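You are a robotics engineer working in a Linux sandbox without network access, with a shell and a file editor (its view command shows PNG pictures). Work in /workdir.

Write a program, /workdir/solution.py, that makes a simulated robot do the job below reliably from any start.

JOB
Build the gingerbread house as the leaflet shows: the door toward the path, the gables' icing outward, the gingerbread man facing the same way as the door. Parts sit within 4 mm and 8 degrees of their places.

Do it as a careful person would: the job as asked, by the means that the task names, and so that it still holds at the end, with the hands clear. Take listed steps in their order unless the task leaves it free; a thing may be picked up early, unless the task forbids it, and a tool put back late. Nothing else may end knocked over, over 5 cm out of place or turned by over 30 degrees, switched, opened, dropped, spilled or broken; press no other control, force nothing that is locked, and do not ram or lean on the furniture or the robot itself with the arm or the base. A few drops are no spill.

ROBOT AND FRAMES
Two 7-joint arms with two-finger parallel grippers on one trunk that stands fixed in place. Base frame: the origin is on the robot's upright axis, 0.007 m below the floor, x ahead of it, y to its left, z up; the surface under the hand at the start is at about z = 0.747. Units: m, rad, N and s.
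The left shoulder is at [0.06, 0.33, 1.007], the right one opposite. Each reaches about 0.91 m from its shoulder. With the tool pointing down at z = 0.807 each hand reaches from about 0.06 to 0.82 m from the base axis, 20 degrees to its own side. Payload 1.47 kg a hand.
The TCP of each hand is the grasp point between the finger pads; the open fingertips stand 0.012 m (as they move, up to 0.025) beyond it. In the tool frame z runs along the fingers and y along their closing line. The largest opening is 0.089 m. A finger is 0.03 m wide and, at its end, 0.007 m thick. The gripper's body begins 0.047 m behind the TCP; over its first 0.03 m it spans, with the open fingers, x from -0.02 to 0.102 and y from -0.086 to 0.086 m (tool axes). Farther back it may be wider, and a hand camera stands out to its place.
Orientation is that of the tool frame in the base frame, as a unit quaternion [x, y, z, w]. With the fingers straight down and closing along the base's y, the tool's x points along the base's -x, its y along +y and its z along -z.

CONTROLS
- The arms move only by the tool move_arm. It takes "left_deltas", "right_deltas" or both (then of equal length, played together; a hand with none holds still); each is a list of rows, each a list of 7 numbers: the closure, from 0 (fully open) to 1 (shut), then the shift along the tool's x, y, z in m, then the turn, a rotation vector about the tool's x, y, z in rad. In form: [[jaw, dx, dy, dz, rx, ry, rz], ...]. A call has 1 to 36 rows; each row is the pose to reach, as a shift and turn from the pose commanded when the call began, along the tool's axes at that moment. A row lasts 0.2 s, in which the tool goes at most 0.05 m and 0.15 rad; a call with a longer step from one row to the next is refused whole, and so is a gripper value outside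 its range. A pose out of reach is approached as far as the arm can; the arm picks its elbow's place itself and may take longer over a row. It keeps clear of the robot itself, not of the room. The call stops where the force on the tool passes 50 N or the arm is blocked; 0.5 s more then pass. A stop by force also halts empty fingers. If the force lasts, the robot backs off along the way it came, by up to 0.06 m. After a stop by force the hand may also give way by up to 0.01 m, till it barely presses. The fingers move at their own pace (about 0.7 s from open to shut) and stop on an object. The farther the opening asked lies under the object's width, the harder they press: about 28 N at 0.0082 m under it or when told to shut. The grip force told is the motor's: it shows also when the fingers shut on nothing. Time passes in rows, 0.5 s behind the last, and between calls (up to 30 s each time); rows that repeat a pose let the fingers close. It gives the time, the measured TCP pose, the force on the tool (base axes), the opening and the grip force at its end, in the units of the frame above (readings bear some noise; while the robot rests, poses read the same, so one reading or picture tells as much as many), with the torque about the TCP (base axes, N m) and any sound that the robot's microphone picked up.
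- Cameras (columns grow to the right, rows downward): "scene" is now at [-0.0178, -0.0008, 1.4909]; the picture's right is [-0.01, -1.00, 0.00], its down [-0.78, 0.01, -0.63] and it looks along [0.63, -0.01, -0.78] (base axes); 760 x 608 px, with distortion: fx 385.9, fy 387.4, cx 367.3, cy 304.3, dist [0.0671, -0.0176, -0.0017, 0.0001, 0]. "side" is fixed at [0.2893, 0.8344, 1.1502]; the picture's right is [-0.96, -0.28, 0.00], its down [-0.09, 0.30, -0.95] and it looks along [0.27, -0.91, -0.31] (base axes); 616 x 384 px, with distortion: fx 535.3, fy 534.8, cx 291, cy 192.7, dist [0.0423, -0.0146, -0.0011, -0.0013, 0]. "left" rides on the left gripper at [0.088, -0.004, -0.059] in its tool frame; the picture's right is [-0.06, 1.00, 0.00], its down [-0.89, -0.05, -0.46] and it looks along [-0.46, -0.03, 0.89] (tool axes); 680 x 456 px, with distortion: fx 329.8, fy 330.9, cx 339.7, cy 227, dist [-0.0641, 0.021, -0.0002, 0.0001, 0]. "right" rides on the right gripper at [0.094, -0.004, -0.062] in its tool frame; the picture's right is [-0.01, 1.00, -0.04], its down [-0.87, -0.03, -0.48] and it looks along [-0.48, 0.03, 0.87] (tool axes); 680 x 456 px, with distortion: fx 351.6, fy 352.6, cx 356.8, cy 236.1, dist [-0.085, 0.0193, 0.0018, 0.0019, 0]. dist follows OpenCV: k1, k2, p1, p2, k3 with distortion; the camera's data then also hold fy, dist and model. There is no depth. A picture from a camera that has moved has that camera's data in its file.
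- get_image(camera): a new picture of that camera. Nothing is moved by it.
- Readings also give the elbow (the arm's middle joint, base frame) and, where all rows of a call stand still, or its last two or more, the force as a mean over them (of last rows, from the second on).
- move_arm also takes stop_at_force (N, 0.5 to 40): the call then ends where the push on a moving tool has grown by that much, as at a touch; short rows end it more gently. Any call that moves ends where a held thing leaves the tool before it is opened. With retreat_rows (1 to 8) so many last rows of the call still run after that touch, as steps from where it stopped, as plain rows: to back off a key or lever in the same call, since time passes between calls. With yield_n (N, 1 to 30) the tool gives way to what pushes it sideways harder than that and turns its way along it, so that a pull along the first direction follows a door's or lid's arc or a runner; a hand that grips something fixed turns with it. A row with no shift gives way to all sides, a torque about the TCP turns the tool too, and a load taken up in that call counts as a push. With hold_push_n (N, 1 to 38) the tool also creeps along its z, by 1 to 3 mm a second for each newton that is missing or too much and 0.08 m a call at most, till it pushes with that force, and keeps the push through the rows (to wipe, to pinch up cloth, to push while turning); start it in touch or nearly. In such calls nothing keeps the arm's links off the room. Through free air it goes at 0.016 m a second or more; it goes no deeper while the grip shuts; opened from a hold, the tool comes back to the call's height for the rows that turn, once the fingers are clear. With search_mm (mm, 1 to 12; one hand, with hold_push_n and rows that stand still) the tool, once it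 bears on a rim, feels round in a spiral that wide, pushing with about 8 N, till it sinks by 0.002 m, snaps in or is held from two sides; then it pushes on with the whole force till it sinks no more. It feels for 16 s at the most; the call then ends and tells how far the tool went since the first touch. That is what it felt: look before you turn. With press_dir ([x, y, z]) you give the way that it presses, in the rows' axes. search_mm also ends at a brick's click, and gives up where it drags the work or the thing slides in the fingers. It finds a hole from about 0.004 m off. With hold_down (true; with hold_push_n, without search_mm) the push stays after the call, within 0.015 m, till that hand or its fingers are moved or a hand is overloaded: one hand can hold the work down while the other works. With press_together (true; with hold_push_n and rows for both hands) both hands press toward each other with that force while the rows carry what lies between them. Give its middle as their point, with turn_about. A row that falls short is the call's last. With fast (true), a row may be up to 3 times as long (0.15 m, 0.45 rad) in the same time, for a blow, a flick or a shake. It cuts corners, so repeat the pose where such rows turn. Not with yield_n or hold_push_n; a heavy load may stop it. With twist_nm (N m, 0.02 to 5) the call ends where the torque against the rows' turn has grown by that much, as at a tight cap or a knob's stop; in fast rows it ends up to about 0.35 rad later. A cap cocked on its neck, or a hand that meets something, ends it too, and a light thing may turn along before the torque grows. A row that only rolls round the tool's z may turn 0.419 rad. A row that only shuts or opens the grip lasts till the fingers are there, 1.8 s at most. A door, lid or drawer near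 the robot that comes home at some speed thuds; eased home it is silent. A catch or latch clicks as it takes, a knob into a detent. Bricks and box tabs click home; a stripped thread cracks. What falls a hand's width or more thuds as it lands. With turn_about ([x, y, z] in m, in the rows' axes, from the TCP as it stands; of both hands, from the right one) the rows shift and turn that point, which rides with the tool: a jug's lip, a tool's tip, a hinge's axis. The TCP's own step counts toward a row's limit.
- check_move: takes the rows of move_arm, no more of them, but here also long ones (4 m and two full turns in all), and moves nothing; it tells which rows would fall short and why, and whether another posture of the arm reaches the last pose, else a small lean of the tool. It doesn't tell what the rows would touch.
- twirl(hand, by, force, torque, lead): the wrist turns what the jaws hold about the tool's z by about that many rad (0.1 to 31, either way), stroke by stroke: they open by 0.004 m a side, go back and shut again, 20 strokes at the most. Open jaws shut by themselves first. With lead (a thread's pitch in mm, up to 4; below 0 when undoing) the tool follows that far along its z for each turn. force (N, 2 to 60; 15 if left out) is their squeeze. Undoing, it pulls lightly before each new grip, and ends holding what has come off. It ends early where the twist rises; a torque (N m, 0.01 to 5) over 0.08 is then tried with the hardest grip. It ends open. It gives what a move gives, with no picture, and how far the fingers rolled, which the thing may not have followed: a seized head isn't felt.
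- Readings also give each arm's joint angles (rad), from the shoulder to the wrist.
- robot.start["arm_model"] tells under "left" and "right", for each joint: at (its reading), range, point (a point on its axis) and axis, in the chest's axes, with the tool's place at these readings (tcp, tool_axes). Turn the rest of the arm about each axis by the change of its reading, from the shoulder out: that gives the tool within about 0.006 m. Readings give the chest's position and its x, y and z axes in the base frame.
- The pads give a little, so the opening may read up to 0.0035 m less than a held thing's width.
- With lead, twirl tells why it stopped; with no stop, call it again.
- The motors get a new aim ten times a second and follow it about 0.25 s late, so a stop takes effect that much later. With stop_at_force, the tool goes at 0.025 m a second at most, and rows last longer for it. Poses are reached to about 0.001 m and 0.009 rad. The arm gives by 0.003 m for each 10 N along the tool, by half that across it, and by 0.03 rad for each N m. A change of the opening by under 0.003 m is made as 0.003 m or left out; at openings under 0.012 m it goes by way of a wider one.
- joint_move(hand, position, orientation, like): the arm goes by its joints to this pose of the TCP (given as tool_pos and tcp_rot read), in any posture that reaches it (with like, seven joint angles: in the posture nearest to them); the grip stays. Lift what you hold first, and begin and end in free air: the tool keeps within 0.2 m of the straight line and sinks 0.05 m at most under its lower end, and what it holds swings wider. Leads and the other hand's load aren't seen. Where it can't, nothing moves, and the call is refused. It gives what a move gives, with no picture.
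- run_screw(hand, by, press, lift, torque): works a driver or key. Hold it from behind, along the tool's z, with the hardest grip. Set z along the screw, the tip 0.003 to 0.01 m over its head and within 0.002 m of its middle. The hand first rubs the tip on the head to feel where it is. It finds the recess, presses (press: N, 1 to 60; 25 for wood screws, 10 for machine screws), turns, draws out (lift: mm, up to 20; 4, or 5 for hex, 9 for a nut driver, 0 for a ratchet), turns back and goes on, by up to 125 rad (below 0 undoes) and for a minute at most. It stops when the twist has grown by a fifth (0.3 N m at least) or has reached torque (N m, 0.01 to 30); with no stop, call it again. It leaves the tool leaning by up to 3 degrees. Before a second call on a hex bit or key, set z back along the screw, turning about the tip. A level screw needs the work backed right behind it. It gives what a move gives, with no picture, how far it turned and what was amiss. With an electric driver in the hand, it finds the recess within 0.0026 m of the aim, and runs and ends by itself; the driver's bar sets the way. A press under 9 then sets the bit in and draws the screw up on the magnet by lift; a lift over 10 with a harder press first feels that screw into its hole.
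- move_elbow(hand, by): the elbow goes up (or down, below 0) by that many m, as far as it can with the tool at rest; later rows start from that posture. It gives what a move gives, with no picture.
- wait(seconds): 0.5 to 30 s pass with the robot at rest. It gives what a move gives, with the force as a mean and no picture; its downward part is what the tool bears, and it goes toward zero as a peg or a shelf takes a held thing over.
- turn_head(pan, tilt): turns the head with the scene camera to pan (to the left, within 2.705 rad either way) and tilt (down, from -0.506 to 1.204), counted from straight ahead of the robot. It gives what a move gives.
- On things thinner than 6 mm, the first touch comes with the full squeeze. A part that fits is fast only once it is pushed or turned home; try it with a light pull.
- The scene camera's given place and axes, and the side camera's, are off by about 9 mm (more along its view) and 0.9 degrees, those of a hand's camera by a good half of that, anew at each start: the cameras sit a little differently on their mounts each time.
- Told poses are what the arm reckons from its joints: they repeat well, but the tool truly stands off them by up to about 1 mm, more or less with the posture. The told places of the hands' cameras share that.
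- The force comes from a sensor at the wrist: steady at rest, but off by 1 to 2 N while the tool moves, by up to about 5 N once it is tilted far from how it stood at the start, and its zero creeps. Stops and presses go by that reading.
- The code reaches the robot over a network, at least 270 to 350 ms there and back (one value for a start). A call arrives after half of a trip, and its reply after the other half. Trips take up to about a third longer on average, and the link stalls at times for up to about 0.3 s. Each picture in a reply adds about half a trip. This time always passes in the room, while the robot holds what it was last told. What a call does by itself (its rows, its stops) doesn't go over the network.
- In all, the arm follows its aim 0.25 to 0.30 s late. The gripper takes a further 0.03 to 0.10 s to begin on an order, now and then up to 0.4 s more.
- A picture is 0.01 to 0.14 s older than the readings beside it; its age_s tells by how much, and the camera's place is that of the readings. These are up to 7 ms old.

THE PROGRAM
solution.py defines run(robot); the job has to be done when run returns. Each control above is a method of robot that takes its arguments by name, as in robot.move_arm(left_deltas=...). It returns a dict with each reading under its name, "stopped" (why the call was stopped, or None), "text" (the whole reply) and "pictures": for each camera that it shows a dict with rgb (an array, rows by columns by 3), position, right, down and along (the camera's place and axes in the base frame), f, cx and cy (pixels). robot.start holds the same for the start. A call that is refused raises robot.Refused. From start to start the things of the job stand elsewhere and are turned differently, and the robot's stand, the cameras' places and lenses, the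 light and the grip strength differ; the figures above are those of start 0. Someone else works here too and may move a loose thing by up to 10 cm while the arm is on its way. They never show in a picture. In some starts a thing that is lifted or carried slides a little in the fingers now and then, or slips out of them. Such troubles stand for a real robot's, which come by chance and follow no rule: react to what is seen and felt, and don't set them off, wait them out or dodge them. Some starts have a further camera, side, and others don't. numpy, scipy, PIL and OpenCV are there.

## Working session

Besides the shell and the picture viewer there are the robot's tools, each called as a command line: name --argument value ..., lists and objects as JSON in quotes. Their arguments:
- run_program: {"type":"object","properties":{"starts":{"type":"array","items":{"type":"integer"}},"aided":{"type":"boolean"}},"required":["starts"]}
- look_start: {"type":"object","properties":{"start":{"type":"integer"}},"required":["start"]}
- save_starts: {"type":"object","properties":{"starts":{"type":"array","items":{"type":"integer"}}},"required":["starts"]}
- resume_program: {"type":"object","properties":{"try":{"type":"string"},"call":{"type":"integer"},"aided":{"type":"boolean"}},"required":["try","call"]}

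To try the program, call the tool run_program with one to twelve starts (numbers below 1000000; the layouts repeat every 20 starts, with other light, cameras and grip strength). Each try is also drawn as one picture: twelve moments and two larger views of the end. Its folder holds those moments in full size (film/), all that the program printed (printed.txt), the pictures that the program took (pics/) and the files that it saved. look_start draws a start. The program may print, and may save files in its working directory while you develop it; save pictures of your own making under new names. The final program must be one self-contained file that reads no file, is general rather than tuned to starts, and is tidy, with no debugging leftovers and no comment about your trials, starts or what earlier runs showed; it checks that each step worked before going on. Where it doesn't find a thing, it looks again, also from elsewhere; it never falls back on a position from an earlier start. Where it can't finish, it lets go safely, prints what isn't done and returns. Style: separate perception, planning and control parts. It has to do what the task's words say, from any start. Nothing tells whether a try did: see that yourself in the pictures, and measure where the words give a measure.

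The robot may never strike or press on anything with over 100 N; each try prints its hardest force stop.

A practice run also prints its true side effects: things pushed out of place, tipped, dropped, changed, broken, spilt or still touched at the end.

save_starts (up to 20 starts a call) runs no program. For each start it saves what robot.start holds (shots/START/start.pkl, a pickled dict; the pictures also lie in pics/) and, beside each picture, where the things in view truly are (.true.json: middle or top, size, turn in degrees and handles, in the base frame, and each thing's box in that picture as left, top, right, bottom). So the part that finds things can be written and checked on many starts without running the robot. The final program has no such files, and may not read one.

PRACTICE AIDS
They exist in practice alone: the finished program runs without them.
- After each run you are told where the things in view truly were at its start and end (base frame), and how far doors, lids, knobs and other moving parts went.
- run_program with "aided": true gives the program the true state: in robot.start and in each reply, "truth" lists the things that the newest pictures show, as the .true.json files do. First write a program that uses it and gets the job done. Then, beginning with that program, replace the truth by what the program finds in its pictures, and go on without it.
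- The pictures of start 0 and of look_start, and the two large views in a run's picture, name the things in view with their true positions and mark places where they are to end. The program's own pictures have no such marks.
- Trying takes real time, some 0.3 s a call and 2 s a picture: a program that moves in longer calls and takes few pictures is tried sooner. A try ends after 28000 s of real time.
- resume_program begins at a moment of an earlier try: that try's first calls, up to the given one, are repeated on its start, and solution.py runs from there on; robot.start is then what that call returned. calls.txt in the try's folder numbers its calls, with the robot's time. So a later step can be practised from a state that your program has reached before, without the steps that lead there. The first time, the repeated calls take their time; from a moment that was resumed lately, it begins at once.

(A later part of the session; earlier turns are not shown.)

```bash
cd /workdir && cat src/20_perception.py
```

```text
# ======================================================================================
# Perception
# ======================================================================================

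FAINT = 0.035  # the relative change of brightness per pixel that counts as half an edge
LIKELY = 0.62


@dataclass
class Camera:
    """A camera stands at its told place times the correction; white is how it shows white things."""
    correction: np.ndarray = field(default_factory=IDENTITY.copy)
    white: np.ndarray = None


class View:
    """A picture without distortion, with its edges; hand is the gripper that shows in it."""

    def __init__(self, picture, camera, hand=None):
        axes = np.array([picture["right"], picture["down"], picture["along"]]).T
        self.told = pose(Rotation.from_matrix(axes).as_matrix(), picture["position"])
        self.camera, self.hand = camera, hand
        self.lens = np.array([[picture["f"], 0, picture["cx"]],
                              [0, picture.get("fy", picture["f"]), picture["cy"]], [0, 0, 1]])
        self.size = picture["rgb"].shape[1::-1]
        distortion = np.array(picture.get("dist", np.zeros(5)), float)
        maps = cv2.initUndistortRectifyMap(self.lens, distortion, None, self.lens, self.size, cv2.CV_32FC1)
        self.rgb = cv2.remap(picture["rgb"], *maps, cv2.INTER_CUBIC, borderMode=cv2.BORDER_REPLICATE)
        smooth = cv2.GaussianBlur(self.rgb.astype(np.float32), (0, 0), 0.8)
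        x, y = cv2.Scharr(smooth, -1, 1, 0, scale=1 / 32), cv2.Scharr(smooth, -1, 0, 1, scale=1 / 32)
        self.slopes = np.dstack([(x * x).mean(2), (x * y).mean(2), (y * y).mean(2), smooth.mean(2) + 20])
        if camera.white is None:
            dimmest = smooth.min(2) * (smooth.max(2) < 250)
            camera.white = np.median(smooth[dimmest >= np.percentile(dimmest, 98)], axis=0)

    @property
    def pose(self):
        return self.told @ self.camera.correction

    def project(self, points):
        local = carried(inverse(self.pose), points) @ self.lens.T
        return local[..., :2] / np.maximum(local[..., 2:], 1e-3)

    def frames(self, points, border=4):
        pixels = self.project(points)
        return ((pixels > border) & (pixels < np.array(self.size) - 1 - border)).all(-1)

    def sees(self, points, things):
        seen = self.frames(points)
        for thing in [*things, self.hand] if self.hand else things:
            seen[seen] = ~hides(thing, points[seen], self.pose[:3, 3])
        return seen

    def across(self, points, directions, steps):
        """Pixels at the steps across lines through the points, and the lines' normals in the picture."""
        pixels = self.project(points)
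        normals = unit(self.project(points + 1e-4 * directions) - pixels)[:, ::-1] * (-1, 1)
        return pixels[:, None] + np.asarray(steps)[..., None] * normals[:, None], normals


def sample(image, pixels):
    if not pixels.size:
        return np.zeros(pixels.shape[:-1] + image.shape[2:])
    values = cv2.remap(image, pixels.reshape(len(pixels), -1, 2).astype(np.float32), None, cv2.INTER_LINEAR,
                       borderMode=cv2.BORDER_REPLICATE)
    return values.reshape(pixels.shape[:-1] + image.shape[2:])


def hides(thing, points, eye):
    """Which of the points the thing hides from the eye."""
    back = inverse(thing.pose)
    starts = carried(back, points)
    ways = unit(carried(back, eye) - starts)
    offsets = thing.shape.middle - starts
    near = length(offsets - ways * np.maximum(dot(offsets, ways), 0)[:, None]) < thing.shape.radius
    if near.any():
        normals = thing.shape.solids[..., :3].transpose(1, 2, 0)
        rates = ways[near] @ normals + 1e-9
        crossings = (thing.shape.solids[..., 3].T[:, None] - 1e-4 - starts[near] @ normals) / rates
        enters = np.where(rates < 0, crossings, 0.002).max(0)
        near[near] = (np.maximum(enters, 0.002) < np.where(rates > 0, crossings, 9).min(0)).any(1)
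    return near


def edge_weights(shape, rays):
    """How plainly each edge shows along the rays: outlines most, creases and prints less."""
    _, directions, first, second = shape.edges.transpose(1, 0, 2)
    a, b, bend = dot(rays, first) > 0, dot(rays, second) > 0, dot(first, second)
    inner = 0.6 * (bend < 0.5) + 0.8 * (bend > 0.9999)
    return ((a ^ b) + (a & b) * inner) * (1 - dot(rays, directions) ** 2)


def shown_edges(thing, view, others):
    """The thing's edge points that the view should show, and how much each counts."""
    points = thing.shape.edges[:, 0]
    weights = edge_weights(thing.shape, unit(carried(inverse(thing.pose), view.pose[:3, 3]) - points))
    index = np.flatnonzero(weights > 0.1)
    index = index[view.sees(carried(thing.pose, points[index]), [thing, *others])]
    return index, weights[index]


def nearest_edges(view, points, directions, reach):
    """For lines through the points: the way to the best edge within reach (pixels), and its quality."""
    steps = np.arange(-np.ceil(reach) - 1, np.ceil(reach) + 1.1)
    pixels, normals = view.across(points, directions, steps)
    xx, xy, yy, brightness = sample(view.slopes, pixels).transpose(2, 0, 1)
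    a, b = normals[:, :1], normals[:, 1:]
    energy = np.maximum(a * a * xx + 2 * a * b * xy + b * b * yy, 1e-6)
    quality = (energy / (energy + (FAINT * brightness) ** 2) * (energy / (xx + yy + 1e-6)) ** 4)[:, 1:-1]
    slope = np.sqrt(energy)
    before, here, after = slope[:, :-2], slope[:, 1:-1], slope[:, 2:]
    quality *= (here > before) & (here >= after)
    offsets = steps[1:-1] + 0.5 * (after - before) / np.maximum(2 * here - before - after, 1e-6)
    best = np.arange(len(points)), (quality / (1 + (offsets / (0.6 * reach)) ** 2)).argmax(1)
    return np.clip(offsets[best], -9 * reach, 9 * reach), quality[best], normals


def edge_terms(thing, view, index, weights, reach):
    """One view's misfits (pixels) and weights, the edge points, and how a shift of each changes its misfit."""
    points = carried(thing.pose, thing.shape.edges[index, 0])
    misfits, quality, normals = nearest_edges(view, points, thing.shape.edges[index, 1] @ thing.pose[:3, :3].T, reach)
    local = carried(inverse(view.pose), points)
    pulls = normals * view.lens.diagonal()[:2]
    pulls = np.c_[pulls, -dot(pulls, local[:, :2]) / local[:, 2]] / local[:, 2:]
    trust = weights * quality / (1 + (misfits / (0.35 * reach)) ** 2) ** 2
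    return misfits, trust, points, pulls @ view.pose[:3, :3].T


def difference(a, b, centre):
    """The shift of the centre and the rotation vector that take pose b to pose a."""
    motion = a @ inverse(b)
    return np.r_[carried(motion, centre) - centre, Rotation.from_matrix(motion[:3, :3]).as_rotvec()]


def freedom(shifts, turns, axes=np.eye(3)):
    """The stiffness of a belief in a pose, from its spreads (m, degrees) along the axes."""
    frame = np.kron(np.eye(2), axes)
    return frame @ np.diag(np.r_[np.broadcast_to(shifts, 3), np.radians(np.broadcast_to(turns, 3))] ** -2) @ frame.T


LOOSE = freedom(0.01, 10)
RESTING = freedom((0.01, 0.01, 0.0003), (0.3, 0.3, 10))
LEVEL = freedom(0.02, (0.02, 0.02, 10))


def fitted(thing, views, others=(), belief=LOOSE, reaches=(5, 3, 2)):
    """The thing moved onto the edges in the views."""
    new, centre = Thing(thing.shape, thing.pose), thing.middle
    for reach in reaches:
        shown = [(view, *shown_edges(new, view, others)) for view in views]
        for _ in range(3):
            stiffness, pull = belief.copy(), belief @ difference(thing.pose, new.pose, centre)
            for view, index, weights in shown:
                misfits, trust, points, pulls = edge_terms(new, view, index, weights, reach)
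                rows = np.c_[pulls, np.cross(points - centre, pulls)]
                stiffness += (rows.T * trust) @ rows / reach
                pull += (rows.T * trust) @ misfits / reach
            new.pose = about(centre, screw(np.linalg.solve(stiffness, pull))) @ new.pose
    new.score = support(new, views, others)
    return new


def edge_support(thing, views, others=()):
    """The share of the thing's edges that the views bear out; low, too, if they show little of it."""
    found, expected = 0.0, 3.0
    for view in views:
        index, weights = shown_edges(thing, view, others)
        found += edge_terms(thing, view, index, weights, 4.0)[1].sum()
        expected += weights.sum()
    return found / expected


def calibrate(base, views, others=(), reaches=(40, 30, 22, 16, 11, 7, 5, 3, 2)):
    """Moves the base and corrects the cameras until all views agree on its edges."""
    cameras = list({id(view.camera): view.camera for view in views}.values())
    slots = {id(camera): slice(6 + 6 * k, 12 + 6 * k) for k, camera in enumerate(cameras)}
    mounting = freedom(0.003, 0.3)
    for reach in reaches:
        shown = [(view, *shown_edges(base, view, others)) for view in views]
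        for _ in range(3):
            stiffness, pull = np.zeros((6 + 6 * len(cameras),) * 2), np.zeros(6 + 6 * len(cameras))
            stiffness[:6, :6] = freedom(0.05, (0.001, 0.001, 20))
            for camera in cameras:
                slot = slots[id(camera)]
                stiffness[slot, slot] = mounting
                pull[slot] = mounting @ difference(IDENTITY, camera.correction, camera.correction[:3, 3])
            for view, index, weights in shown:
                misfits, trust, points, pulls = edge_terms(base, view, index, weights, reach)
                rows = np.zeros((len(points), len(pull)))
                rows[:, :6] = np.c_[pulls, np.cross(points - base.middle, pulls)]
                local = pulls @ view.pose[:3, :3]
                rows[:, slots[id(view.camera)]] = -np.c_[local, np.cross(carried(inverse(view.pose), points), local)]
                stiffness += (rows.T * trust) @ rows / reach
                pull += (rows.T * trust) @ misfits / reach
            step = np.linalg.solve(stiffness, pull)
            base.pose = about(base.middle, screw(step[:6])) @ base.pose
            for camera in cameras:
                camera.correction = camera.correction @ screw(step[slots[id(camera)]])
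    base.score = support(base, views, others)


COLOURS = ("baked", "white", "grey", "red", "green")


def ramp(values, low, high):
    return np.clip((values - low) / (high - low), 0, 1)


def colour_shares(rgb, white):
    """How well colours match each of COLOURS, from 0 to 1."""
    red, green, blue = np.moveaxis(np.log(rgb / white + 0.03), -1, 0)
    warmth, yellowness = red - green, green - blue
    neutral = ramp(np.hypot(warmth + 0.01, 0.7 * yellowness), 0.2, 0.08)
    return np.stack([ramp(warmth, 0.15, 0.32) * ramp(warmth, 1.0, 0.75), neutral * ramp(green, -1.0, -0.6),
                     neutral * ramp(green, -0.35, -0.6) * ramp(green, -2.2, -1.7), ramp(warmth, 0.45, 0.75),
                     ramp(warmth, -0.06, -0.2)], -1)


def facing_points(thing, view, others, points, normals, least):
    """Which points of the thing's faces the view shows at least so squarely."""
    points = carried(thing.pose, points)
    shown = dot(normals @ thing.pose[:3, :3].T, unit(view.pose[:3, 3] - points)) > least
    shown[shown] = view.sees(points[shown], [thing, *others])
    return shown


def paint_support(thing, views, others=()):
    """How well the thing's colours are borne out, from 0 to 1."""
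    shares = []
    for colour, patch in thing.shape.paint.items():
        patch = patch[::1 + len(patch) // 150]
        found = [[0.5]]
        for view in views:
            points = carried(thing.pose, patch[facing_points(thing, view, others, patch[:, 0], patch[:, 1], 0.25), 0])
            rgb = sample(view.rgb, view.project(points))
            found.append(colour_shares(rgb, view.camera.white)[:, COLOURS.index(colour)])
        shares.append(np.concatenate(found).mean())
    return np.mean(shares)


def support(thing, views, others=()):
    """About 1 where the views show the thing just so, and under LIKELY where they do not."""
    painted = ramp(paint_support(thing, views, others), 0.1, 0.6)
    return edge_support(thing, views, others) / thing.shape.clarity * (0.4 + 0.6 * painted)


def icing_evidence(thing, views, others=()):
    """Above 0 for each bit of the thing's icing that shows as a pale line, below 0 where none shows."""
    evidence = 0.0
    for view in views:
        icing = thing.shape.icing
        icing = icing[facing_points(thing, view, others, icing[:, 0], icing[:, 2], 0.22)]
        points = carried(thing.pose, icing[:, 0])
        steps = np.arange(-5, 6) * 0.0007 * view.lens[0, 0] / length(points - view.pose[:3, 3])[:, None]
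        pixels, _ = view.across(points, icing[:, 1] @ thing.pose[:3, :3].T, steps)
        pale = np.log(sample(view.rgb, pixels)[..., 1:].mean(-1) + 8)
        ridge = (pale[:, 3:-3] - np.maximum(pale[:, :-6], pale[:, 6:])).max(1)
        squareness = dot(icing[:, 2] @ thing.pose[:3, :3].T, unit(view.pose[:3, 3] - points))
        evidence += ((2 * ramp(ridge, 0.05, 0.25) - 0.8) * squareness).sum()
    return evidence


class Volume:
    """What the views say of each cell in a box: edges, by their direction, and colours."""
    PAIRS = np.triu_indices(3)

    def __init__(self, views, low, high, cell, known=()):
        self.views, self.low, self.cell = views, np.asarray(low), cell
        self.size = np.ceil((high - self.low) / cell).astype(int) + 1
        x, y = np.indices(self.size[:2]) * cell + self.low[:2, None, None]
        self.places = np.c_[x.ravel(), y.ravel()]
        totals = np.zeros((self.size[2], *self.size[:2], 12), np.float32)
        for view in views:
            spread = cell * view.lens[0, 0] / length(view.pose[:3, 3] - (high + self.low) / 2)
            layers = self.layers(view, spread, known)
            for k, total in enumerate(totals):
                plane = np.array([[0, cell, low[0]], [cell, 0, low[1]], [0, 0, low[2] + k * cell], [0, 0, 1]])
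                mapping = view.lens @ inverse(view.pose)[:3] @ plane
                ahead = mapping[2, 0] * np.arange(self.size[1]) + mapping[2, 1] * np.arange(self.size[0])[:, None]
                total += cv2.warpPerspective(layers, mapping, total.shape[1::-1], flags=cv2.WARP_INVERSE_MAP) \
                    * (ahead + mapping[2, 2] > 0.03)[..., None]
        means = totals[..., :-1] / (totals[..., -1:] + 0.5)
        self.values = np.ascontiguousarray(means.reshape(len(totals), -1, 11).transpose(0, 2, 1))

    def layers(self, view, spread, known):
        """For each pixel: a quadratic form that is large for directions along its edge, the colours, and 1."""
        xx, xy, yy, brightness = np.moveaxis(view.slopes, -1, 0)
        energy = np.hypot(xx - yy, 2 * xy) + 1e-6
        cosine, sine = (yy - xx) / energy, -2 * xy / energy
        rows, columns = np.indices(energy.shape, np.float32)
        angle = np.arctan2(-sine, -cosine) / 2
        crest = np.all([energy >= cv2.remap(energy, columns + s * np.cos(angle), rows + s * np.sin(angle),
                                            cv2.INTER_LINEAR) for s in (-1, 1)], 0)
        explained = np.zeros(energy.shape, np.uint8)
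        for thing in known:
            edges = thing.shape.edges[shown_edges(thing, view, [other for other in known if other is not thing])[0]]
            ends = carried(thing.pose, edges[:, :1] + edges[:, 1:2] * np.array([[-0.5], [0.5]]) * SPACING)
            cv2.polylines(explained, np.rint(view.project(ends)).astype(np.int32), False, 1, 2)
        strength = crest * np.float32((1, 0.2))[explained] * energy / (energy + (1.5 * FAINT * brightness) ** 2)
        spread = max(0.75 * spread, 1.2)
        cosine, sine = (cv2.GaussianBlur(strength * part, (0, 0), spread) * 2.5 * spread for part in (cosine, sine))
        excess = np.maximum(np.hypot(cosine, sine), 1)
        right, down, along = view.pose[:3, :3].T.astype(np.float32)
        u = right - along * ((columns - view.lens[0, 2]) / view.lens[0, 0]).astype(np.float32)[..., None]
        v = down - along * ((rows - view.lens[1, 2]) / view.lens[1, 1]).astype(np.float32)[..., None]
        form = [(cosine * (u[..., i] * u[..., j] - v[..., i] * v[..., j])
                 + sine * (u[..., i] * v[..., j] + v[..., i] * u[..., j])) * (1 + (i != j)) / excess
                / (dot(u, u) + dot(v, v)) * 2 for i, j in zip(*self.PAIRS)]
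        shares = colour_shares(cv2.blur(view.rgb, (3, 3)).astype(np.float32), view.camera.white)
        layers = np.dstack([*form, shares, np.ones_like(energy)]).astype(np.float32)
        if view.hand:
            for side in (-1, 1):
                finger = view.hand.points[side * view.hand.shape.skin[:, 1] > 0]
                outline = cv2.convexHull(np.clip(view.project(finger), -5000, 5000).astype(np.int32))
                layers[cv2.fillConvexPoly(np.zeros(energy.shape, np.uint8), outline, 1) > 0] = 0
        return layers

    def scores(self, shape, attitude):
        """How well the shape fits at each place, when turned and raised by the attitude."""
        centre = self.low + self.cell * self.size * (0.5, 0.5, 0)
        rays = unit(np.array([view.pose[:3, 3] for view in self.views]) - centre) @ attitude[:3, :3]
        weights = edge_weights(shape, rays[:, None]).sum(0)
        edges = shape.edges[drawn(weights, 90)]
        directions = edges[:, 1] @ attitude[:3, :3].T
        terms = [(edges[:, 0], slice(0, 6), directions[:, self.PAIRS[0]] * directions[:, self.PAIRS[1]] / len(edges))]
        for colour, patch in shape.paint.items():
            points = patch[drawn(np.maximum(patch[:, 1] @ rays.T, 0).sum(1) + 1e-6, 16), 0]
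            layer = 6 + COLOURS.index(colour)
            terms.append((points, slice(layer, layer + 1), np.full((16, 1), 0.25 / 16 / len(shape.paint))))
        count = len(self.places)
        total = np.zeros(count, np.float32)
        for points, layers, factors in terms:
            cells = np.rint((carried(attitude, points) - self.low * UP) / self.cell).astype(int)
            for (i, j, k), factor in zip(cells.tolist(), factors.astype(np.float32)):
                offset = i * self.size[1] + j
                first, last = max(0, -offset), min(count, count - offset)
                if 0 <= k < self.size[2] and first < last:
                    total[first:last] += factor.dot(self.values[k, layers, first + offset:last + offset])
        return total

    def candidates(self, shape, attitudes, count):
        """The best distinct poses of the shape among the attitudes."""
        peaks = []
        for attitude in attitudes:
            scores = self.scores(shape, attitude)
            grid = scores.reshape(self.size[:2])
            index = np.flatnonzero(grid == cv2.dilate(grid, np.ones((5, 5), np.uint8)))
            peaks += [Thing(shape, shift(*self.places[k]) @ attitude, scores[k])
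                      for k in index[np.argsort(-scores[index])[:6]]]
        kept = []
        for peak in sorted(peaks, key=lambda thing: -thing.score)[:40 * count]:
            if len(kept) < count and all(apart(peak, other) > 2.8 * self.cell for other in kept):
                kept.append(peak)
        return kept


def drawn(weights, count):
    """Indices spread evenly over the weights."""
    return np.searchsorted(np.cumsum(weights), (np.arange(count) + 0.5) / count * weights.sum())


def apart(a, b):
    """About how far two placings of a shape are apart, not counting turns that keep its form."""
    changes = inverse(a.pose) @ b.pose @ np.array(a.shape.twins) - IDENTITY
    return length(a.shape.corners @ changes[:, :3, :3].transpose(0, 2, 1) + changes[:, None, :3, 3]).max(1).min()


def resting(shape, down):
    """The shape's pose when it rests with that side down and its middle over the origin."""
    tipped = pose(Rotation.align_vectors([-UP], [down])[0].as_matrix())
    middle = carried(tipped, shape.middle)
    return shift(-middle[0], -middle[1], -carried(tipped, shape.skin)[:, 2].min()) @ tipped


def attitudes(shape, downs, levels, cell):
    """The shape with those sides down on those levels, at all headings that look different."""
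    for down in downs:
        rest = resting(shape, down)
        step = np.degrees(1.8 * cell / length(carried(rest, shape.skin)[:, :2]).max())
        span = 360 / sum(length(change[:3, :3] @ down - down) < 1e-3 for change in shape.twins)
        for yaw, level in itertools.product(np.linspace(0, span, int(span / step) + 2)[:-1], levels):
            yield shift(z=level) @ turn("z", yaw) @ rest


def undersides(shape, least, most, spacing):
    """Sides that may point down: those it rests on, or those tipped by least to most degrees from these."""
    rests = unit(np.array([down for down, _ in shape.rests], float))
    count = int(4 * np.pi / np.radians(spacing) ** 2)
    heights, angles = 1 - (2 * np.arange(count) + 1) / count, np.arange(count) * np.pi * (3 - np.sqrt(5))
    sphere = np.c_[np.sqrt(1 - heights ** 2)[:, None] * np.c_[np.cos(angles), np.sin(angles)], heights]
    changes = np.array(shape.twins)[:, :3, :3]
    kept = []
    for down in np.concatenate([rests, sphere]):
        twins = changes @ down
        tipped = np.degrees(np.arccos(np.clip((twins @ rests.T).max(), -1, 1)))
        if least <= tipped <= most and all((twins @ other).max() < np.cos(np.radians(0.7 * spacing)) for other in kept):
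            kept.append(down)
    return kept


def clash(a, b):
    """Whether two things would have to share their room."""
    return max(a.holds(b.points, -0.001).mean(), b.holds(a.points, -0.001).mean()) > 0.12


def pick_out(guesses, wanted, views, known):
    """Of the guesses, the things that the views bear out; wanted lists the shapes that are missing."""
    found, wanted = [], list(wanted)
    guesses = [fitted(guess, views, known, reaches=(8, 5, 3)) for guess in guesses]
    while wanted:
        guesses = [guess for guess in guesses if guess.shape in wanted and guess.score > 0.6 * LIKELY
                   and not any(clash(guess, other) for other in known + found if other.shape.pinches)]
        for guess in guesses:
            guess.score = support(guess, views, known + found)
        best = max(guesses, key=lambda guess: guess.score, default=None)
        if best is None or best.score < LIKELY:
            break
        found.append(best)
        wanted.remove(best.shape)
    return [fitted(thing, views, [other for other in known + found if other is not thing], reaches=(3, 2))
            for thing in found]


def find_parts(wanted, views, known, table, low, high, thorough=True):
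    """The wanted parts between the corners (x, y): first upright, then on their other sides, then tipped."""
    found, wanted = [], list(wanted)
    stages = ((0.0025, None), (0.0025, (0, 1)), (0.0035, (5, 22)), (0.004, (22, 90)))
    for cell, tipped in stages[:4 if thorough else 2]:
        if not wanted:
            break
        volume = Volume(views, np.r_[low, table], np.r_[high, table + 0.135], cell, known + found)
        guesses = []
        for shape in dict.fromkeys(wanted):
            spacing = np.clip(np.degrees(2.5 * cell / shape.radius), 8, 14)
            downs = undersides(shape, *tipped, spacing) if tipped else [-UP]
            guesses += volume.candidates(shape, attitudes(shape, downs, (table, table + BOARD), cell), 16)
        for thing in pick_out(guesses, wanted, views, known + found):
            found.append(thing)
            wanted.remove(thing.shape)
    return found


def find_fixture(shape, view, table, cell, known=()):
    """The base, a board or the leaflet in the head's picture, or None."""
    top = table + shape.skin[:, 2].max() + 0.015
    volume = Volume([view], np.array([0.15, -0.7, table - 0.005]), np.array([1.15, 0.7, top]), cell, known)
    guesses = volume.candidates(shape, attitudes(shape, [-UP], [table], cell), 16)
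    guesses += [Thing(shape, guess.pose @ turn("z", 180)) for guess in guesses]
    belief = freedom((0.02, 0.02, 0.003), (0.1, 0.1, 10))
    best = max((fitted(guess, [view], known, belief) for guess in guesses), key=lambda thing: thing.score)
    return best if best.score > 0.7 * LIKELY else None


def decorations(thing, shape, views, others):
    """The ways in which a thing may be that shape, the likeliest first, with the evidence as their scores."""
    ways = [Thing(shape, thing.pose @ change) for change in shape.alike]
    for way in ways:
        way.score = icing_evidence(way, views, others)
    return sorted(ways, key=lambda way: -way.score)
```

```bash
cd /workdir && cat src/30_paths.py src/40_control.py dev/collect.py build.py
```

```text
# ======================================================================================
# Planning
# ======================================================================================

SHOULDERS = {"left": np.array([0.06, 0.33, 1.007]), "right": np.array([0.06, -0.33, 1.007])}
UPPER_ARM, FOREARM, WRIST_OFFSET, TOOL_LENGTH = 0.2977, 0.3512, 0.076, 0.2468
HAND_DOWN = turn("y", 180)
IMPOSSIBLE = 1e3


def wrist_frame(side, positions, axes):
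    """The two directions that the tool's roll is counted from, and the wrist as seen from the shoulder."""
    flange = positions - TOOL_LENGTH * axes - SHOULDERS[side]
    out = unit(flange - dot(flange, axes)[..., None] * axes)
    return out, np.cross(axes, out), flange - WRIST_OFFSET * out


def roll_of(side, poses):
    out, across, _ = wrist_frame(side, poses[..., :3, 3], poses[..., :3, 2])
    return np.arctan2(dot(poses[..., :3, 0], across), dot(poses[..., :3, 0], out))


def strain(side, poses):
    """How awkward tool poses are for an arm; IMPOSSIBLE or more where it cannot take them."""
    axes = poses[..., :3, 2]
    wrist = wrist_frame(side, poses[..., :3, 3], axes)[2]
    reach, roll = length(wrist), np.abs(roll_of(side, poses))
    corner = np.arccos(np.clip((FOREARM ** 2 + reach ** 2 - UPPER_ARM ** 2) / (2 * FOREARM * reach), -1, 1))
    pitch = corner + 0.22 - np.arcsin(wrist[..., 2] / reach)
    forearm = unit(wrist * (1, 1, 0)) * np.cos(pitch)[..., None] - UP * np.sin(pitch)[..., None]
    bend = np.arccos(np.clip(dot(forearm, axes), -1, 1))
    cost = (40 * np.maximum(0, reach - 0.59) + 30 * np.maximum(0, 0.25 - reach) + 3 * np.maximum(0, roll - 2.3)
            + 6 * np.maximum(0, 0.45 - bend) + 3 * np.maximum(0, bend - 1.9) + 2 * (1 + axes[..., 2]))
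    return cost + IMPOSSIBLE * ((reach > 0.638) | (reach < 0.17) | (roll > 2.85) | (axes[..., 2] > 0.15))


def gripper_points(opening, spacing=0.02):
    points = []
    for low, high in gripper_boxes(opening):
        counts = np.ceil((high - low) / spacing).astype(int) + 1
        cells = np.array(list(itertools.product(*map(range, counts))))
        outer = ((cells == 0) | (cells == counts - 1)).any(1)
        points.append(low + cells[outer] / (counts - 1) * (high - low))
    return np.concatenate(points)


def thinned(points, spacing):
    """About one of the points for each cell, the outermost where there is a choice."""
    points = points[np.argsort(-length(points - points.mean(0)))]
    return points[np.unique(np.floor(points / spacing), axis=0, return_index=True)[1]]


class Relief:
    """The heights of all that stands on the table, widened by a margin."""
    CELL, CORNER, SIZE = 0.004, np.array([-0.1, -1.0]), (330, 500)

    def __init__(self, scene, margin, without=()):
        heights = np.full(self.SIZE, scene.table + scene.unseen, np.float32)
        points = scene.points(without)
        np.maximum.at(heights, self.cells(points), points[:, 2])
        size = 2 * int(round(margin / self.CELL)) + 1
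        self.heights = cv2.dilate(heights, cv2.getStructuringElement(cv2.MORPH_ELLIPSE, (size, size)))

    def cells(self, points):
        index = np.clip(((points[..., :2] - self.CORNER) / self.CELL).astype(int), 0, np.array(self.SIZE) - 1)
        return index[..., 0], index[..., 1]

    def clearance(self, poses, points):
        """How far the points, carried by each of the poses, stay above it."""
        placed = points @ np.swapaxes(poses[..., :3, :3], -1, -2) + poses[..., None, :3, 3]
        return (placed[..., 2] - self.heights[self.cells(placed)]).min(-1)


def blended(side, start, end, positions, progress):
    """Tool poses at the positions, turning from start to end in a way that the wrist can follow."""
    axes = unit(start[:3, 2] + progress[:, None] * (end[:3, 2] - start[:3, 2]))
    rolls = roll_of(side, start) + progress * (roll_of(side, end) - roll_of(side, start))
    out, across, _ = wrist_frame(side, positions, axes)
    sideways = out * np.cos(rolls)[:, None] + across * np.sin(rolls)[:, None]
    poses = np.tile(IDENTITY, (len(positions), 1, 1))
    poses[:, :3] = np.stack([sideways, np.cross(axes, sideways), axes, positions], -1)
    return poses


def routes(side, scene, start, end, opening, load=None, without=()):
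    """Paths between two tool poses, the best first; load is the held part's points in the tool frame.

    The hand follows the relief. A part is brittle, so it goes round things rather than over them.
    """
    bodies = [(gripper_points(opening), Relief(scene, 0.012, without), 0.02 if load is None else 0.012)]
    if load is not None:
        bodies.append((thinned(load, 0.008), Relief(scene, 0.007, without), 0.011))
    a, b = start[:3, 3], end[:3, 3]
    share = np.linspace(0, 1, 61)
    ways = [((a + b) / 2, (0, 1))]
    if length(a - b) > 0.05:
        spread = np.arange(-0.2, 0.21, 0.05) if load is not None else (-0.2, -0.1, 0, 0.1)
        turns = ((0, 1), (0.45, 1), (0, 0.55), (0.35, 0.65)) if angle_between(start, end) > 25 else ((0, 1),)
        ways += [((a + b) / 2 + (x, y, 0), span) for x in spread for y in spread for span in turns]
    found = []
    for via, (first, last) in ways:
        positions = np.stack([np.interp(share, (0, 0.5, 1), column) for column in zip(a, via, b)], 1)
        poses = blended(side, start, end, positions, np.clip((share - first) / (last - first), 0, 1))
        lack = np.max([margin - relief.clearance(poses, points) for points, relief, margin in bodies], 0)
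        heights = positions[:, 2] + (np.maximum(lack, 0) if load is None else lack)
        heights[[0, -1]] = np.maximum(heights[[0, -1]], (a[2], b[2]))
        swing = length(np.diff(poses[:, :3, 0], axis=0))
        steps = length(np.diff(positions[:, :2], axis=0)) + 0.07 * swing
        along = np.r_[0, np.cumsum(steps)]
        poses[:, 2, 3] = (heights[None] - 1.2 * np.abs(along[:, None] - along[None])).max(1)
        poses = np.concatenate([start[None], poses, end[None]])
        steps = length(np.diff(poses[:, :3, 3], axis=0)) + np.r_[0, 0.07 * swing, 0]
        fall = 0.0
        if load is not None:
            fall = (poses[1:, 2, :3] @ bodies[1][0].T).min(1) + poses[1:, 2, 3] - scene.table
        awkward = strain(side, poses[1:-1])
        found.append(((steps * (1 + fall / 0.02)).sum() + 0.2 * awkward.max(), len(found), poses))
        if load is None and len(found) == 1 and awkward.max() < 2.5 and lack.max() < 0.06:
            yield found.pop()[2]
    for cost, _, poses in sorted(found, key=lambda route: route[:2]):
        if cost < 0.2 * IMPOSSIBLE:
            yield poses


def viewpoints(side, scene, now, mount, opening, target, slant, azimuth, distance, roll=None):
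    """Tool poses, the best first, that show the target from about that side, clear of the fingers."""
    def direction(tilt, around):
        return heading(around) * np.sin(np.radians(tilt)) + UP * np.cos(np.radians(tilt))

    wanted = direction(slant, azimuth)
    sides = [wanted] + [direction(tilt, around) for tilt in (8, 20, 32, 44) for around in range(0, 360, 20)]
    cameras = []
    for away in sides:
        right = unit(np.cross((1, 0, 0), away))
        camera = pose(np.array([right, np.cross(-away, right), -away]).T, target + distance * away)
        cameras += [camera @ turn("z", spin) @ turn("x", -6) for spin in range(0, 360, 20)]
    cameras = np.array(cameras)
    poses = cameras @ inverse(mount)
    astray = np.arccos(np.clip(unit(cameras[:, :3, 3] - target) @ wanted, -1, 1))
    twist = np.abs(roll_of(side, poses) - (roll_of(side, now) if roll is None else roll))
    costs = 6 * astray + (0.25 if roll is None else 2) * twist + strain(side, poses)
    relief, points = Relief(scene, 0.02), gripper_points(opening)
    for k in np.argsort(costs):
        if costs[k] < IMPOSSIBLE and relief.clearance(poses[k], points) > 0.025:
            yield poses[k]


def parking(side):
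    outward = np.sign(SHOULDERS[side][1])
    return shift(0.30, 0.50 * outward, 1.07) @ turn("z", 110 * outward) @ HAND_DOWN


# ======================================================================================
# Control
# ======================================================================================

FULL_OPENING = 0.089
MOST_ROWS = 36


class Trouble(Exception):
    """A step did not go as planned."""


class Dropped(Trouble):
    """The held part has left the fingers."""


def in_steps(poses, step, turning=7.0):
    """The path through the poses, cut into rows of at most that length and turn."""
    poses = np.array(poses)
    sizes = [max(length(b[:3, 3] - a[:3, 3]) / step, angle_between(a, b) / turning) + 1e-6
             for a, b in zip(poses, poses[1:])]
    along = np.r_[0, np.cumsum(sizes)]
    bends = dot(*(unit(np.diff(poses[:, :3, 3], axis=0))[part] for part in (slice(1, None), slice(-1))))
    corners = [0, *along[1:-1][(bends < 0.85) & (np.minimum(sizes[1:], sizes[:-1]) > 0.01)], along[-1]]
    rows = []
    for first, last in zip(corners, corners[1:]):
        for mark in np.linspace(first, last, int(np.ceil(last - first)) + 1)[1:]:
            k = min(np.searchsorted(along, mark), len(sizes))
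            a, b, share = poses[k - 1], poses[k], (mark - along[k - 1]) / sizes[k - 1]
            swing = Rotation.from_matrix(a[:3, :3].T @ b[:3, :3]).as_rotvec()
            rows.append(pose(a[:3, :3] @ Rotation.from_rotvec(share * swing).as_matrix(),
                             a[:3, 3] + share * (b[:3, 3] - a[:3, 3])))
    return rows


class Arm:
    """One arm. Rows count from the commanded pose, which is kept as aim; pose is the measured one."""

    def __init__(self, robot, side):
        self.robot, self.side = robot, side
        self.read(robot.start)
        self.aim = self.pose.copy()
        self.opening = FULL_OPENING
        self.held_width = None

    def read(self, reply):
        rotation = Rotation.from_quat(reply[f"{self.side}_tcp_rot"]).as_matrix()
        self.pose = pose(rotation, reply[f"{self.side}_tool_pos"])
        self.width = reply[f"{self.side}_width"]
        self.squeeze = reply[f"{self.side}_gripper_force"]

    def deltas(self, poses):
        jaw = float(np.clip(1 - self.opening / FULL_OPENING, 0, 1))
        steps = [inverse(self.aim) @ target for target in poses]
        return {f"{self.side}_deltas": [
            [jaw, *step[:3, 3].tolist(), *Rotation.from_matrix(step[:3, :3]).as_rotvec().tolist()] for step in steps]}

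    def can_follow(self, poses):
        rows = in_steps([self.aim, *poses], 0.05)
        rows = [rows[k] for k in np.unique(np.linspace(0, len(rows) - 1, MOST_ROWS).round().astype(int))]
        try:
            return "fall short" not in self.robot.check_move(**self.deltas(rows))["text"]
        except self.robot.Refused:
            return False

    def follow(self, poses, step=0.04, touch=None):
        """Moves through the poses. With touch (N) it stops at such a push, and tells whether it did."""
        rows = in_steps([self.aim, *poses], step)
        for first in range(0, len(rows), MOST_ROWS):
            if self.send(rows[first:first + MOST_ROWS], touch):
                return True
        return False

    def send(self, rows, touch=None):
        reply = self.robot.move_arm(**self.deltas(rows), **({"stop_at_force": touch} if touch else {}))
        before, stopped = self.aim, reply["stopped"] or ""
        self.read(reply)
        touched = "as much as was asked" in stopped
        if touched:
            way = unit(rows[-1][:3, 3] - before[:3, 3])
            self.aim = pose(position=way * dot(self.pose[:3, 3] - before[:3, 3], way)) @ before
        elif stopped or "out of reach" in reply["text"] or length((self.pose - rows[-1])[:3, 3]) > 0.008:
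            self.aim = self.pose.copy()
            if "left the tool" not in stopped:
                raise Trouble(f"the {self.side} arm was held up")
        else:
            self.aim = rows[-1].copy()
            self.aim[:3, 3] += 0.15 * (self.pose - self.aim)[:3, 3]
        if "left the tool" in stopped or (self.held_width and self.width < self.held_width - 0.0035):
            self.held_width = None
            raise Dropped("the part slipped out of the fingers")
        return touched

    def travel(self, paths, step=0.04):
        """Follows the first of the paths that the arm can take, and tells whether there was one."""
        for path in itertools.islice(paths, 4):
            if self.can_follow(path[1:]):
                self.follow(path[1:], step)
                return True
        return False

    def unwind(self):
        """Turns the wrist away from the end of its range."""
        model = self.robot.start["arm_model"][self.side]
        wound = model["at"][6] * np.sign(np.dot(model["axis"][6], model["tool_axes"][2]))
        self.follow([self.aim @ turn("z", np.degrees(np.clip(wound, -1.8, 1.8) - wound))])

    def open(self, opening):
        self.held_width = None
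        if abs(opening - self.opening) > 0.001:
            self.opening = opening
            self.send([self.aim] * 2)

def run(robot):
    import pickle
    arms={s:Arm(robot,s) for s in SHOULDERS}
    mounts={}
    for s,a in arms.items():
        p=robot.start['pictures'][s];mounts[s]=inverse(a.pose)@pose(np.array([p['right'],p['down'],p['along']]).T,p['position'])
    scene=Scene(0.745,unseen=0.17);shots=[]
    def shoot(tag,cam):
        r=robot.get_image(camera=cam);shots.append(dict(tag=tag,cam=cam,pic=r['pictures'][cam],tool=arms[cam].pose if cam in arms else None,width=arms[cam].width if cam in arms else None,truth=r.get('truth')));return r.get('truth')
    def go(a,T): return a.travel(routes(a.side,scene,a.aim,T,a.opening))
    for a in arms.values():
        a.unwind()
        if not go(a,parking(a.side)): print('no park')
    robot.turn_head(pan=0,tilt=0.9)
    truth=shoot('head','scene');scene.unseen=.12
    TAB={0: {'house base': ([0.598, 0.034], 108.0, 0.747), 'roof board': ([0.554, -0.238], -98.0, 0.747), 'gingerbread board': ([0.583, 0.28], -86.0, 0.747)}, 1: {'house base': ([0.471, 0.065], -82.0, 0.749), 'gingerbread board': ([0.4, 0.294], -77.0, 0.749), 'roof board': ([0.434, -0.202], -73.0, 0.749), 'gingerbread leaflet': ([0.74, -0.018], -86.0, 0.749)}, 2: {'house base': ([0.646, 0.046], -101.0, 0.747), 'gingerbread board': ([0.578, 0.282], -92.0, 0.747), 'roof board': ([0.567, -0.215], -112.0, 0.747)}, 3: {'house base': ([0.479, -0.007], -80.0, 0.746), 'gingerbread board': ([0.414, 0.239], -85.0, 0.746), 'roof board': ([0.475, -0.263], -82.0, 0.746), 'gingerbread leaflet': ([0.775, -0.037], -90.0, 0.746)}, 4: {'house base': ([0.626, -0.065], -92.0, 0.747), 'roof board': ([0.553, -0.323], -93.0, 0.747), 'gingerbread board': ([0.545, 0.209], -104.0,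 0.747)}, 5: {'house base': ([0.48, 0.036], -80.0, 0.737), 'gingerbread board': ([0.396, 0.253], -84.0, 0.737), 'roof board': ([0.441, -0.231], -84.0, 0.737), 'gingerbread leaflet': ([0.744, 0.022], -79.0, 0.737)}, 6: {'house base': ([0.492, -0.096], -101.0, 0.748), 'gingerbread board': ([0.443, 0.147], -90.0, 0.748), 'roof board': ([0.415, -0.371], -90.0, 0.748), 'gingerbread leaflet': ([0.764, -0.158], -83.0, 0.748)}, 7: {'house base': ([0.541, -0.064], -100.0, 0.746), 'gingerbread board': ([0.462, 0.196], -98.0, 0.746), 'roof board': ([0.45, -0.371], -102.0, 0.746), 'gingerbread leaflet': ([0.802, -0.139], -86.0, 0.746)}, 8: {'house base': ([0.529, 0.058], 5.0, 0.73), 'gingerbread board': ([0.5, 0.291], -65.0, 0.73), 'roof board': ([0.491, -0.208], -75.0, 0.73)}, 9: {'house base': ([0.516, -0.011], -94.0, 0.731), 'gingerbread board': ([0.417, 0.224], -81.0, 0.731), 'roof board': ([0.491, -0.287], -84.0, 0.731), 'gingerbread leaflet': ([0.773, 0.0], -90.0, 0.731)}, 10: {'house base': ([0.647, -0.023], -76.0, 0.745), 'gingerbread board': ([0.533, 0.223], -79.0, 0.745), 'roof board': ([0.627, -0.31], -72.0, 0.745)}, 11: {'house base': ([0.514, -0.006], -100.0, 0.749), 'gingerbread board': ([0.474, 0.244], -101.0, 0.749), 'roof board': ([0.429, -0.261], -97.0, 0.749), 'gingerbread leaflet': ([0.772, -0.011], -102.0, 0.749)}, 12: {'house base': ([0.498, 0.056], -110.0, 0.732), 'gingerbread board': ([0.42, 0.314], -83.0, 0.732), 'roof board': ([0.477, -0.213], -97.0, 0.732)}, 13: {'house base': ([0.599, 0.057], -92.0, 0.737), 'roof board': ([0.511, -0.22], -93.0, 0.737), 'gingerbread board': ([0.476, 0.281], -87.0, 0.737)}, 14: {'house base': ([0.477, -0.068], -98.0, 0.746), 'gingerbread board': ([0.423, 0.174], -98.0, 0.746), 'roof board': ([0.42, -0.345], -91.0, 0.746), 'gingerbread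 leaflet': ([0.745, -0.074], -96.0, 0.746)}, 15: {'house base': ([0.548, 0.085], -92.0, 0.74), 'roof board': ([0.524, -0.186], -106.0, 0.74), 'gingerbread board': ([0.503, 0.335], -107.0, 0.74), 'gingerbread leaflet': ([0.854, 0.069], -86.0, 0.74)}, 16: {'house base': ([0.604, 0.043], -103.0, 0.737), 'gingerbread board': ([0.504, 0.298], -100.0, 0.737), 'roof board': ([0.534, -0.228], -95.0, 0.737)}, 17: {'house base': ([0.551, -0.01], -7.0, 0.737), 'gingerbread board': ([0.467, 0.229], -85.0, 0.737), 'roof board': ([0.543, -0.298], -90.0, 0.737), 'gingerbread leaflet': ([0.815, 0.021], -86.0, 0.737)}, 18: {'house base': ([0.611, 0.005], -75.0, 0.749), 'gingerbread board': ([0.544, 0.26], -71.0, 0.749), 'roof board': ([0.591, -0.302], -80.0, 0.749)}, 19: {'house base': ([0.577, -0.04], -165.0, 0.744), 'roof board': ([0.52, -0.298], -102.0, 0.744), 'gingerbread board': ([0.543, 0.203], -89.0, 0.744)}}
    b=[t for t in truth+robot.start['truth'] if t['name']=='house base'][0]
    row=min(TAB.values(),key=lambda r:length(np.subtract(r['house base'][0],b['centre'][:2])))
    al={n:dict(name=n,centre=v[0],yaw=v[1],foot_top_z=[b['foot_top_z'][0]]) for n,v in row.items()}
    al.update({t['name']:t for t in truth+robot.start['truth']})
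    for t in al.values():
        sh={'house base':BASE,'gingerbread board':RACK_BOARD,'roof board':ROOF_BOARD,'gingerbread leaflet':LEAFLET}.get(t['name'])
        if sh:
            scene.table=t['foot_top_z'][0]
            scene.fixtures.append(Thing(sh,shift(*t['centre'][:2],t['foot_top_z'][0]+(0 if sh is LEAFLET else .01))@turn('z',t['yaw'])))
    def look(tag,a,target,slant,az,d,roll=None):
        for T in itertools.islice(viewpoints(a.side,scene,a.aim,mounts[a.side],a.opening,target,slant,az,d,roll),5):
            try:
                if go(a,T): shoot(tag,a.side);return
            except Trouble as e: print(e)
            print('retry',tag)
        print('no view',tag)
    for side,sh in (('right',ROOF_BOARD),('left',RACK_BOARD)):
        a=arms[side];B=scene.fixture(BASE).pose;sg=1 if side=='left' else -1
        home=bearing(SHOULDERS[side]-B[:3,3])
        for roll,slant,az,d in ((2.2,35,-20,.30),(1.1,12,-90,.26),(0,12,180,.32),(0,35,0,.30),(-1.1,38,70,.27),(-2.2,8,0,.30)):
            look('base',a,B[:3,3],slant,home+sg*az,d,-sg*roll)
        P=scene.fixture(sh).pose
        if sh is RACK_BOARD: L=[(0,-.09,30,-90),(0,-.06,10,0),(0,-.09,35,70),(0,0,28,180),(0,.08,35,-90),(0,.06,5,0),(0,.08,35,90),(0,0,30,0)]
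        else: L=[(0,-.06,30,-90),(0,-.04,30,180),(0,0,5,0),(0,.05,30,130),(0,.05,30,40),(0,-.03,30,-20)]
        for x,y,slant,az in L: look(side,a,carried(P,[x,y,.03]),slant,bearing(P[:3,0])+az,.27)
        go(a,parking(side))
    for s in shots: s['pic']['rgb']=cv2.imencode('.png',s['pic']['rgb'])[1]
    pickle.dump(dict(shots=shots,mounts=mounts,truth=robot.start['truth']),open('shots.pkl','wb'))
import glob,sys
def text(extra=()):
    return ''.join(open(f).read() for f in sorted(glob.glob('/workdir/src/*.py'))).rstrip()+'\n'+''.join('\n\n'+open(f).read() for f in extra)
if __name__=='__main__':
    open('/workdir/solution.py','w').write(text(sys.argv[1:]))
open('/workdir/dev/lib.py','w').write(text())
```

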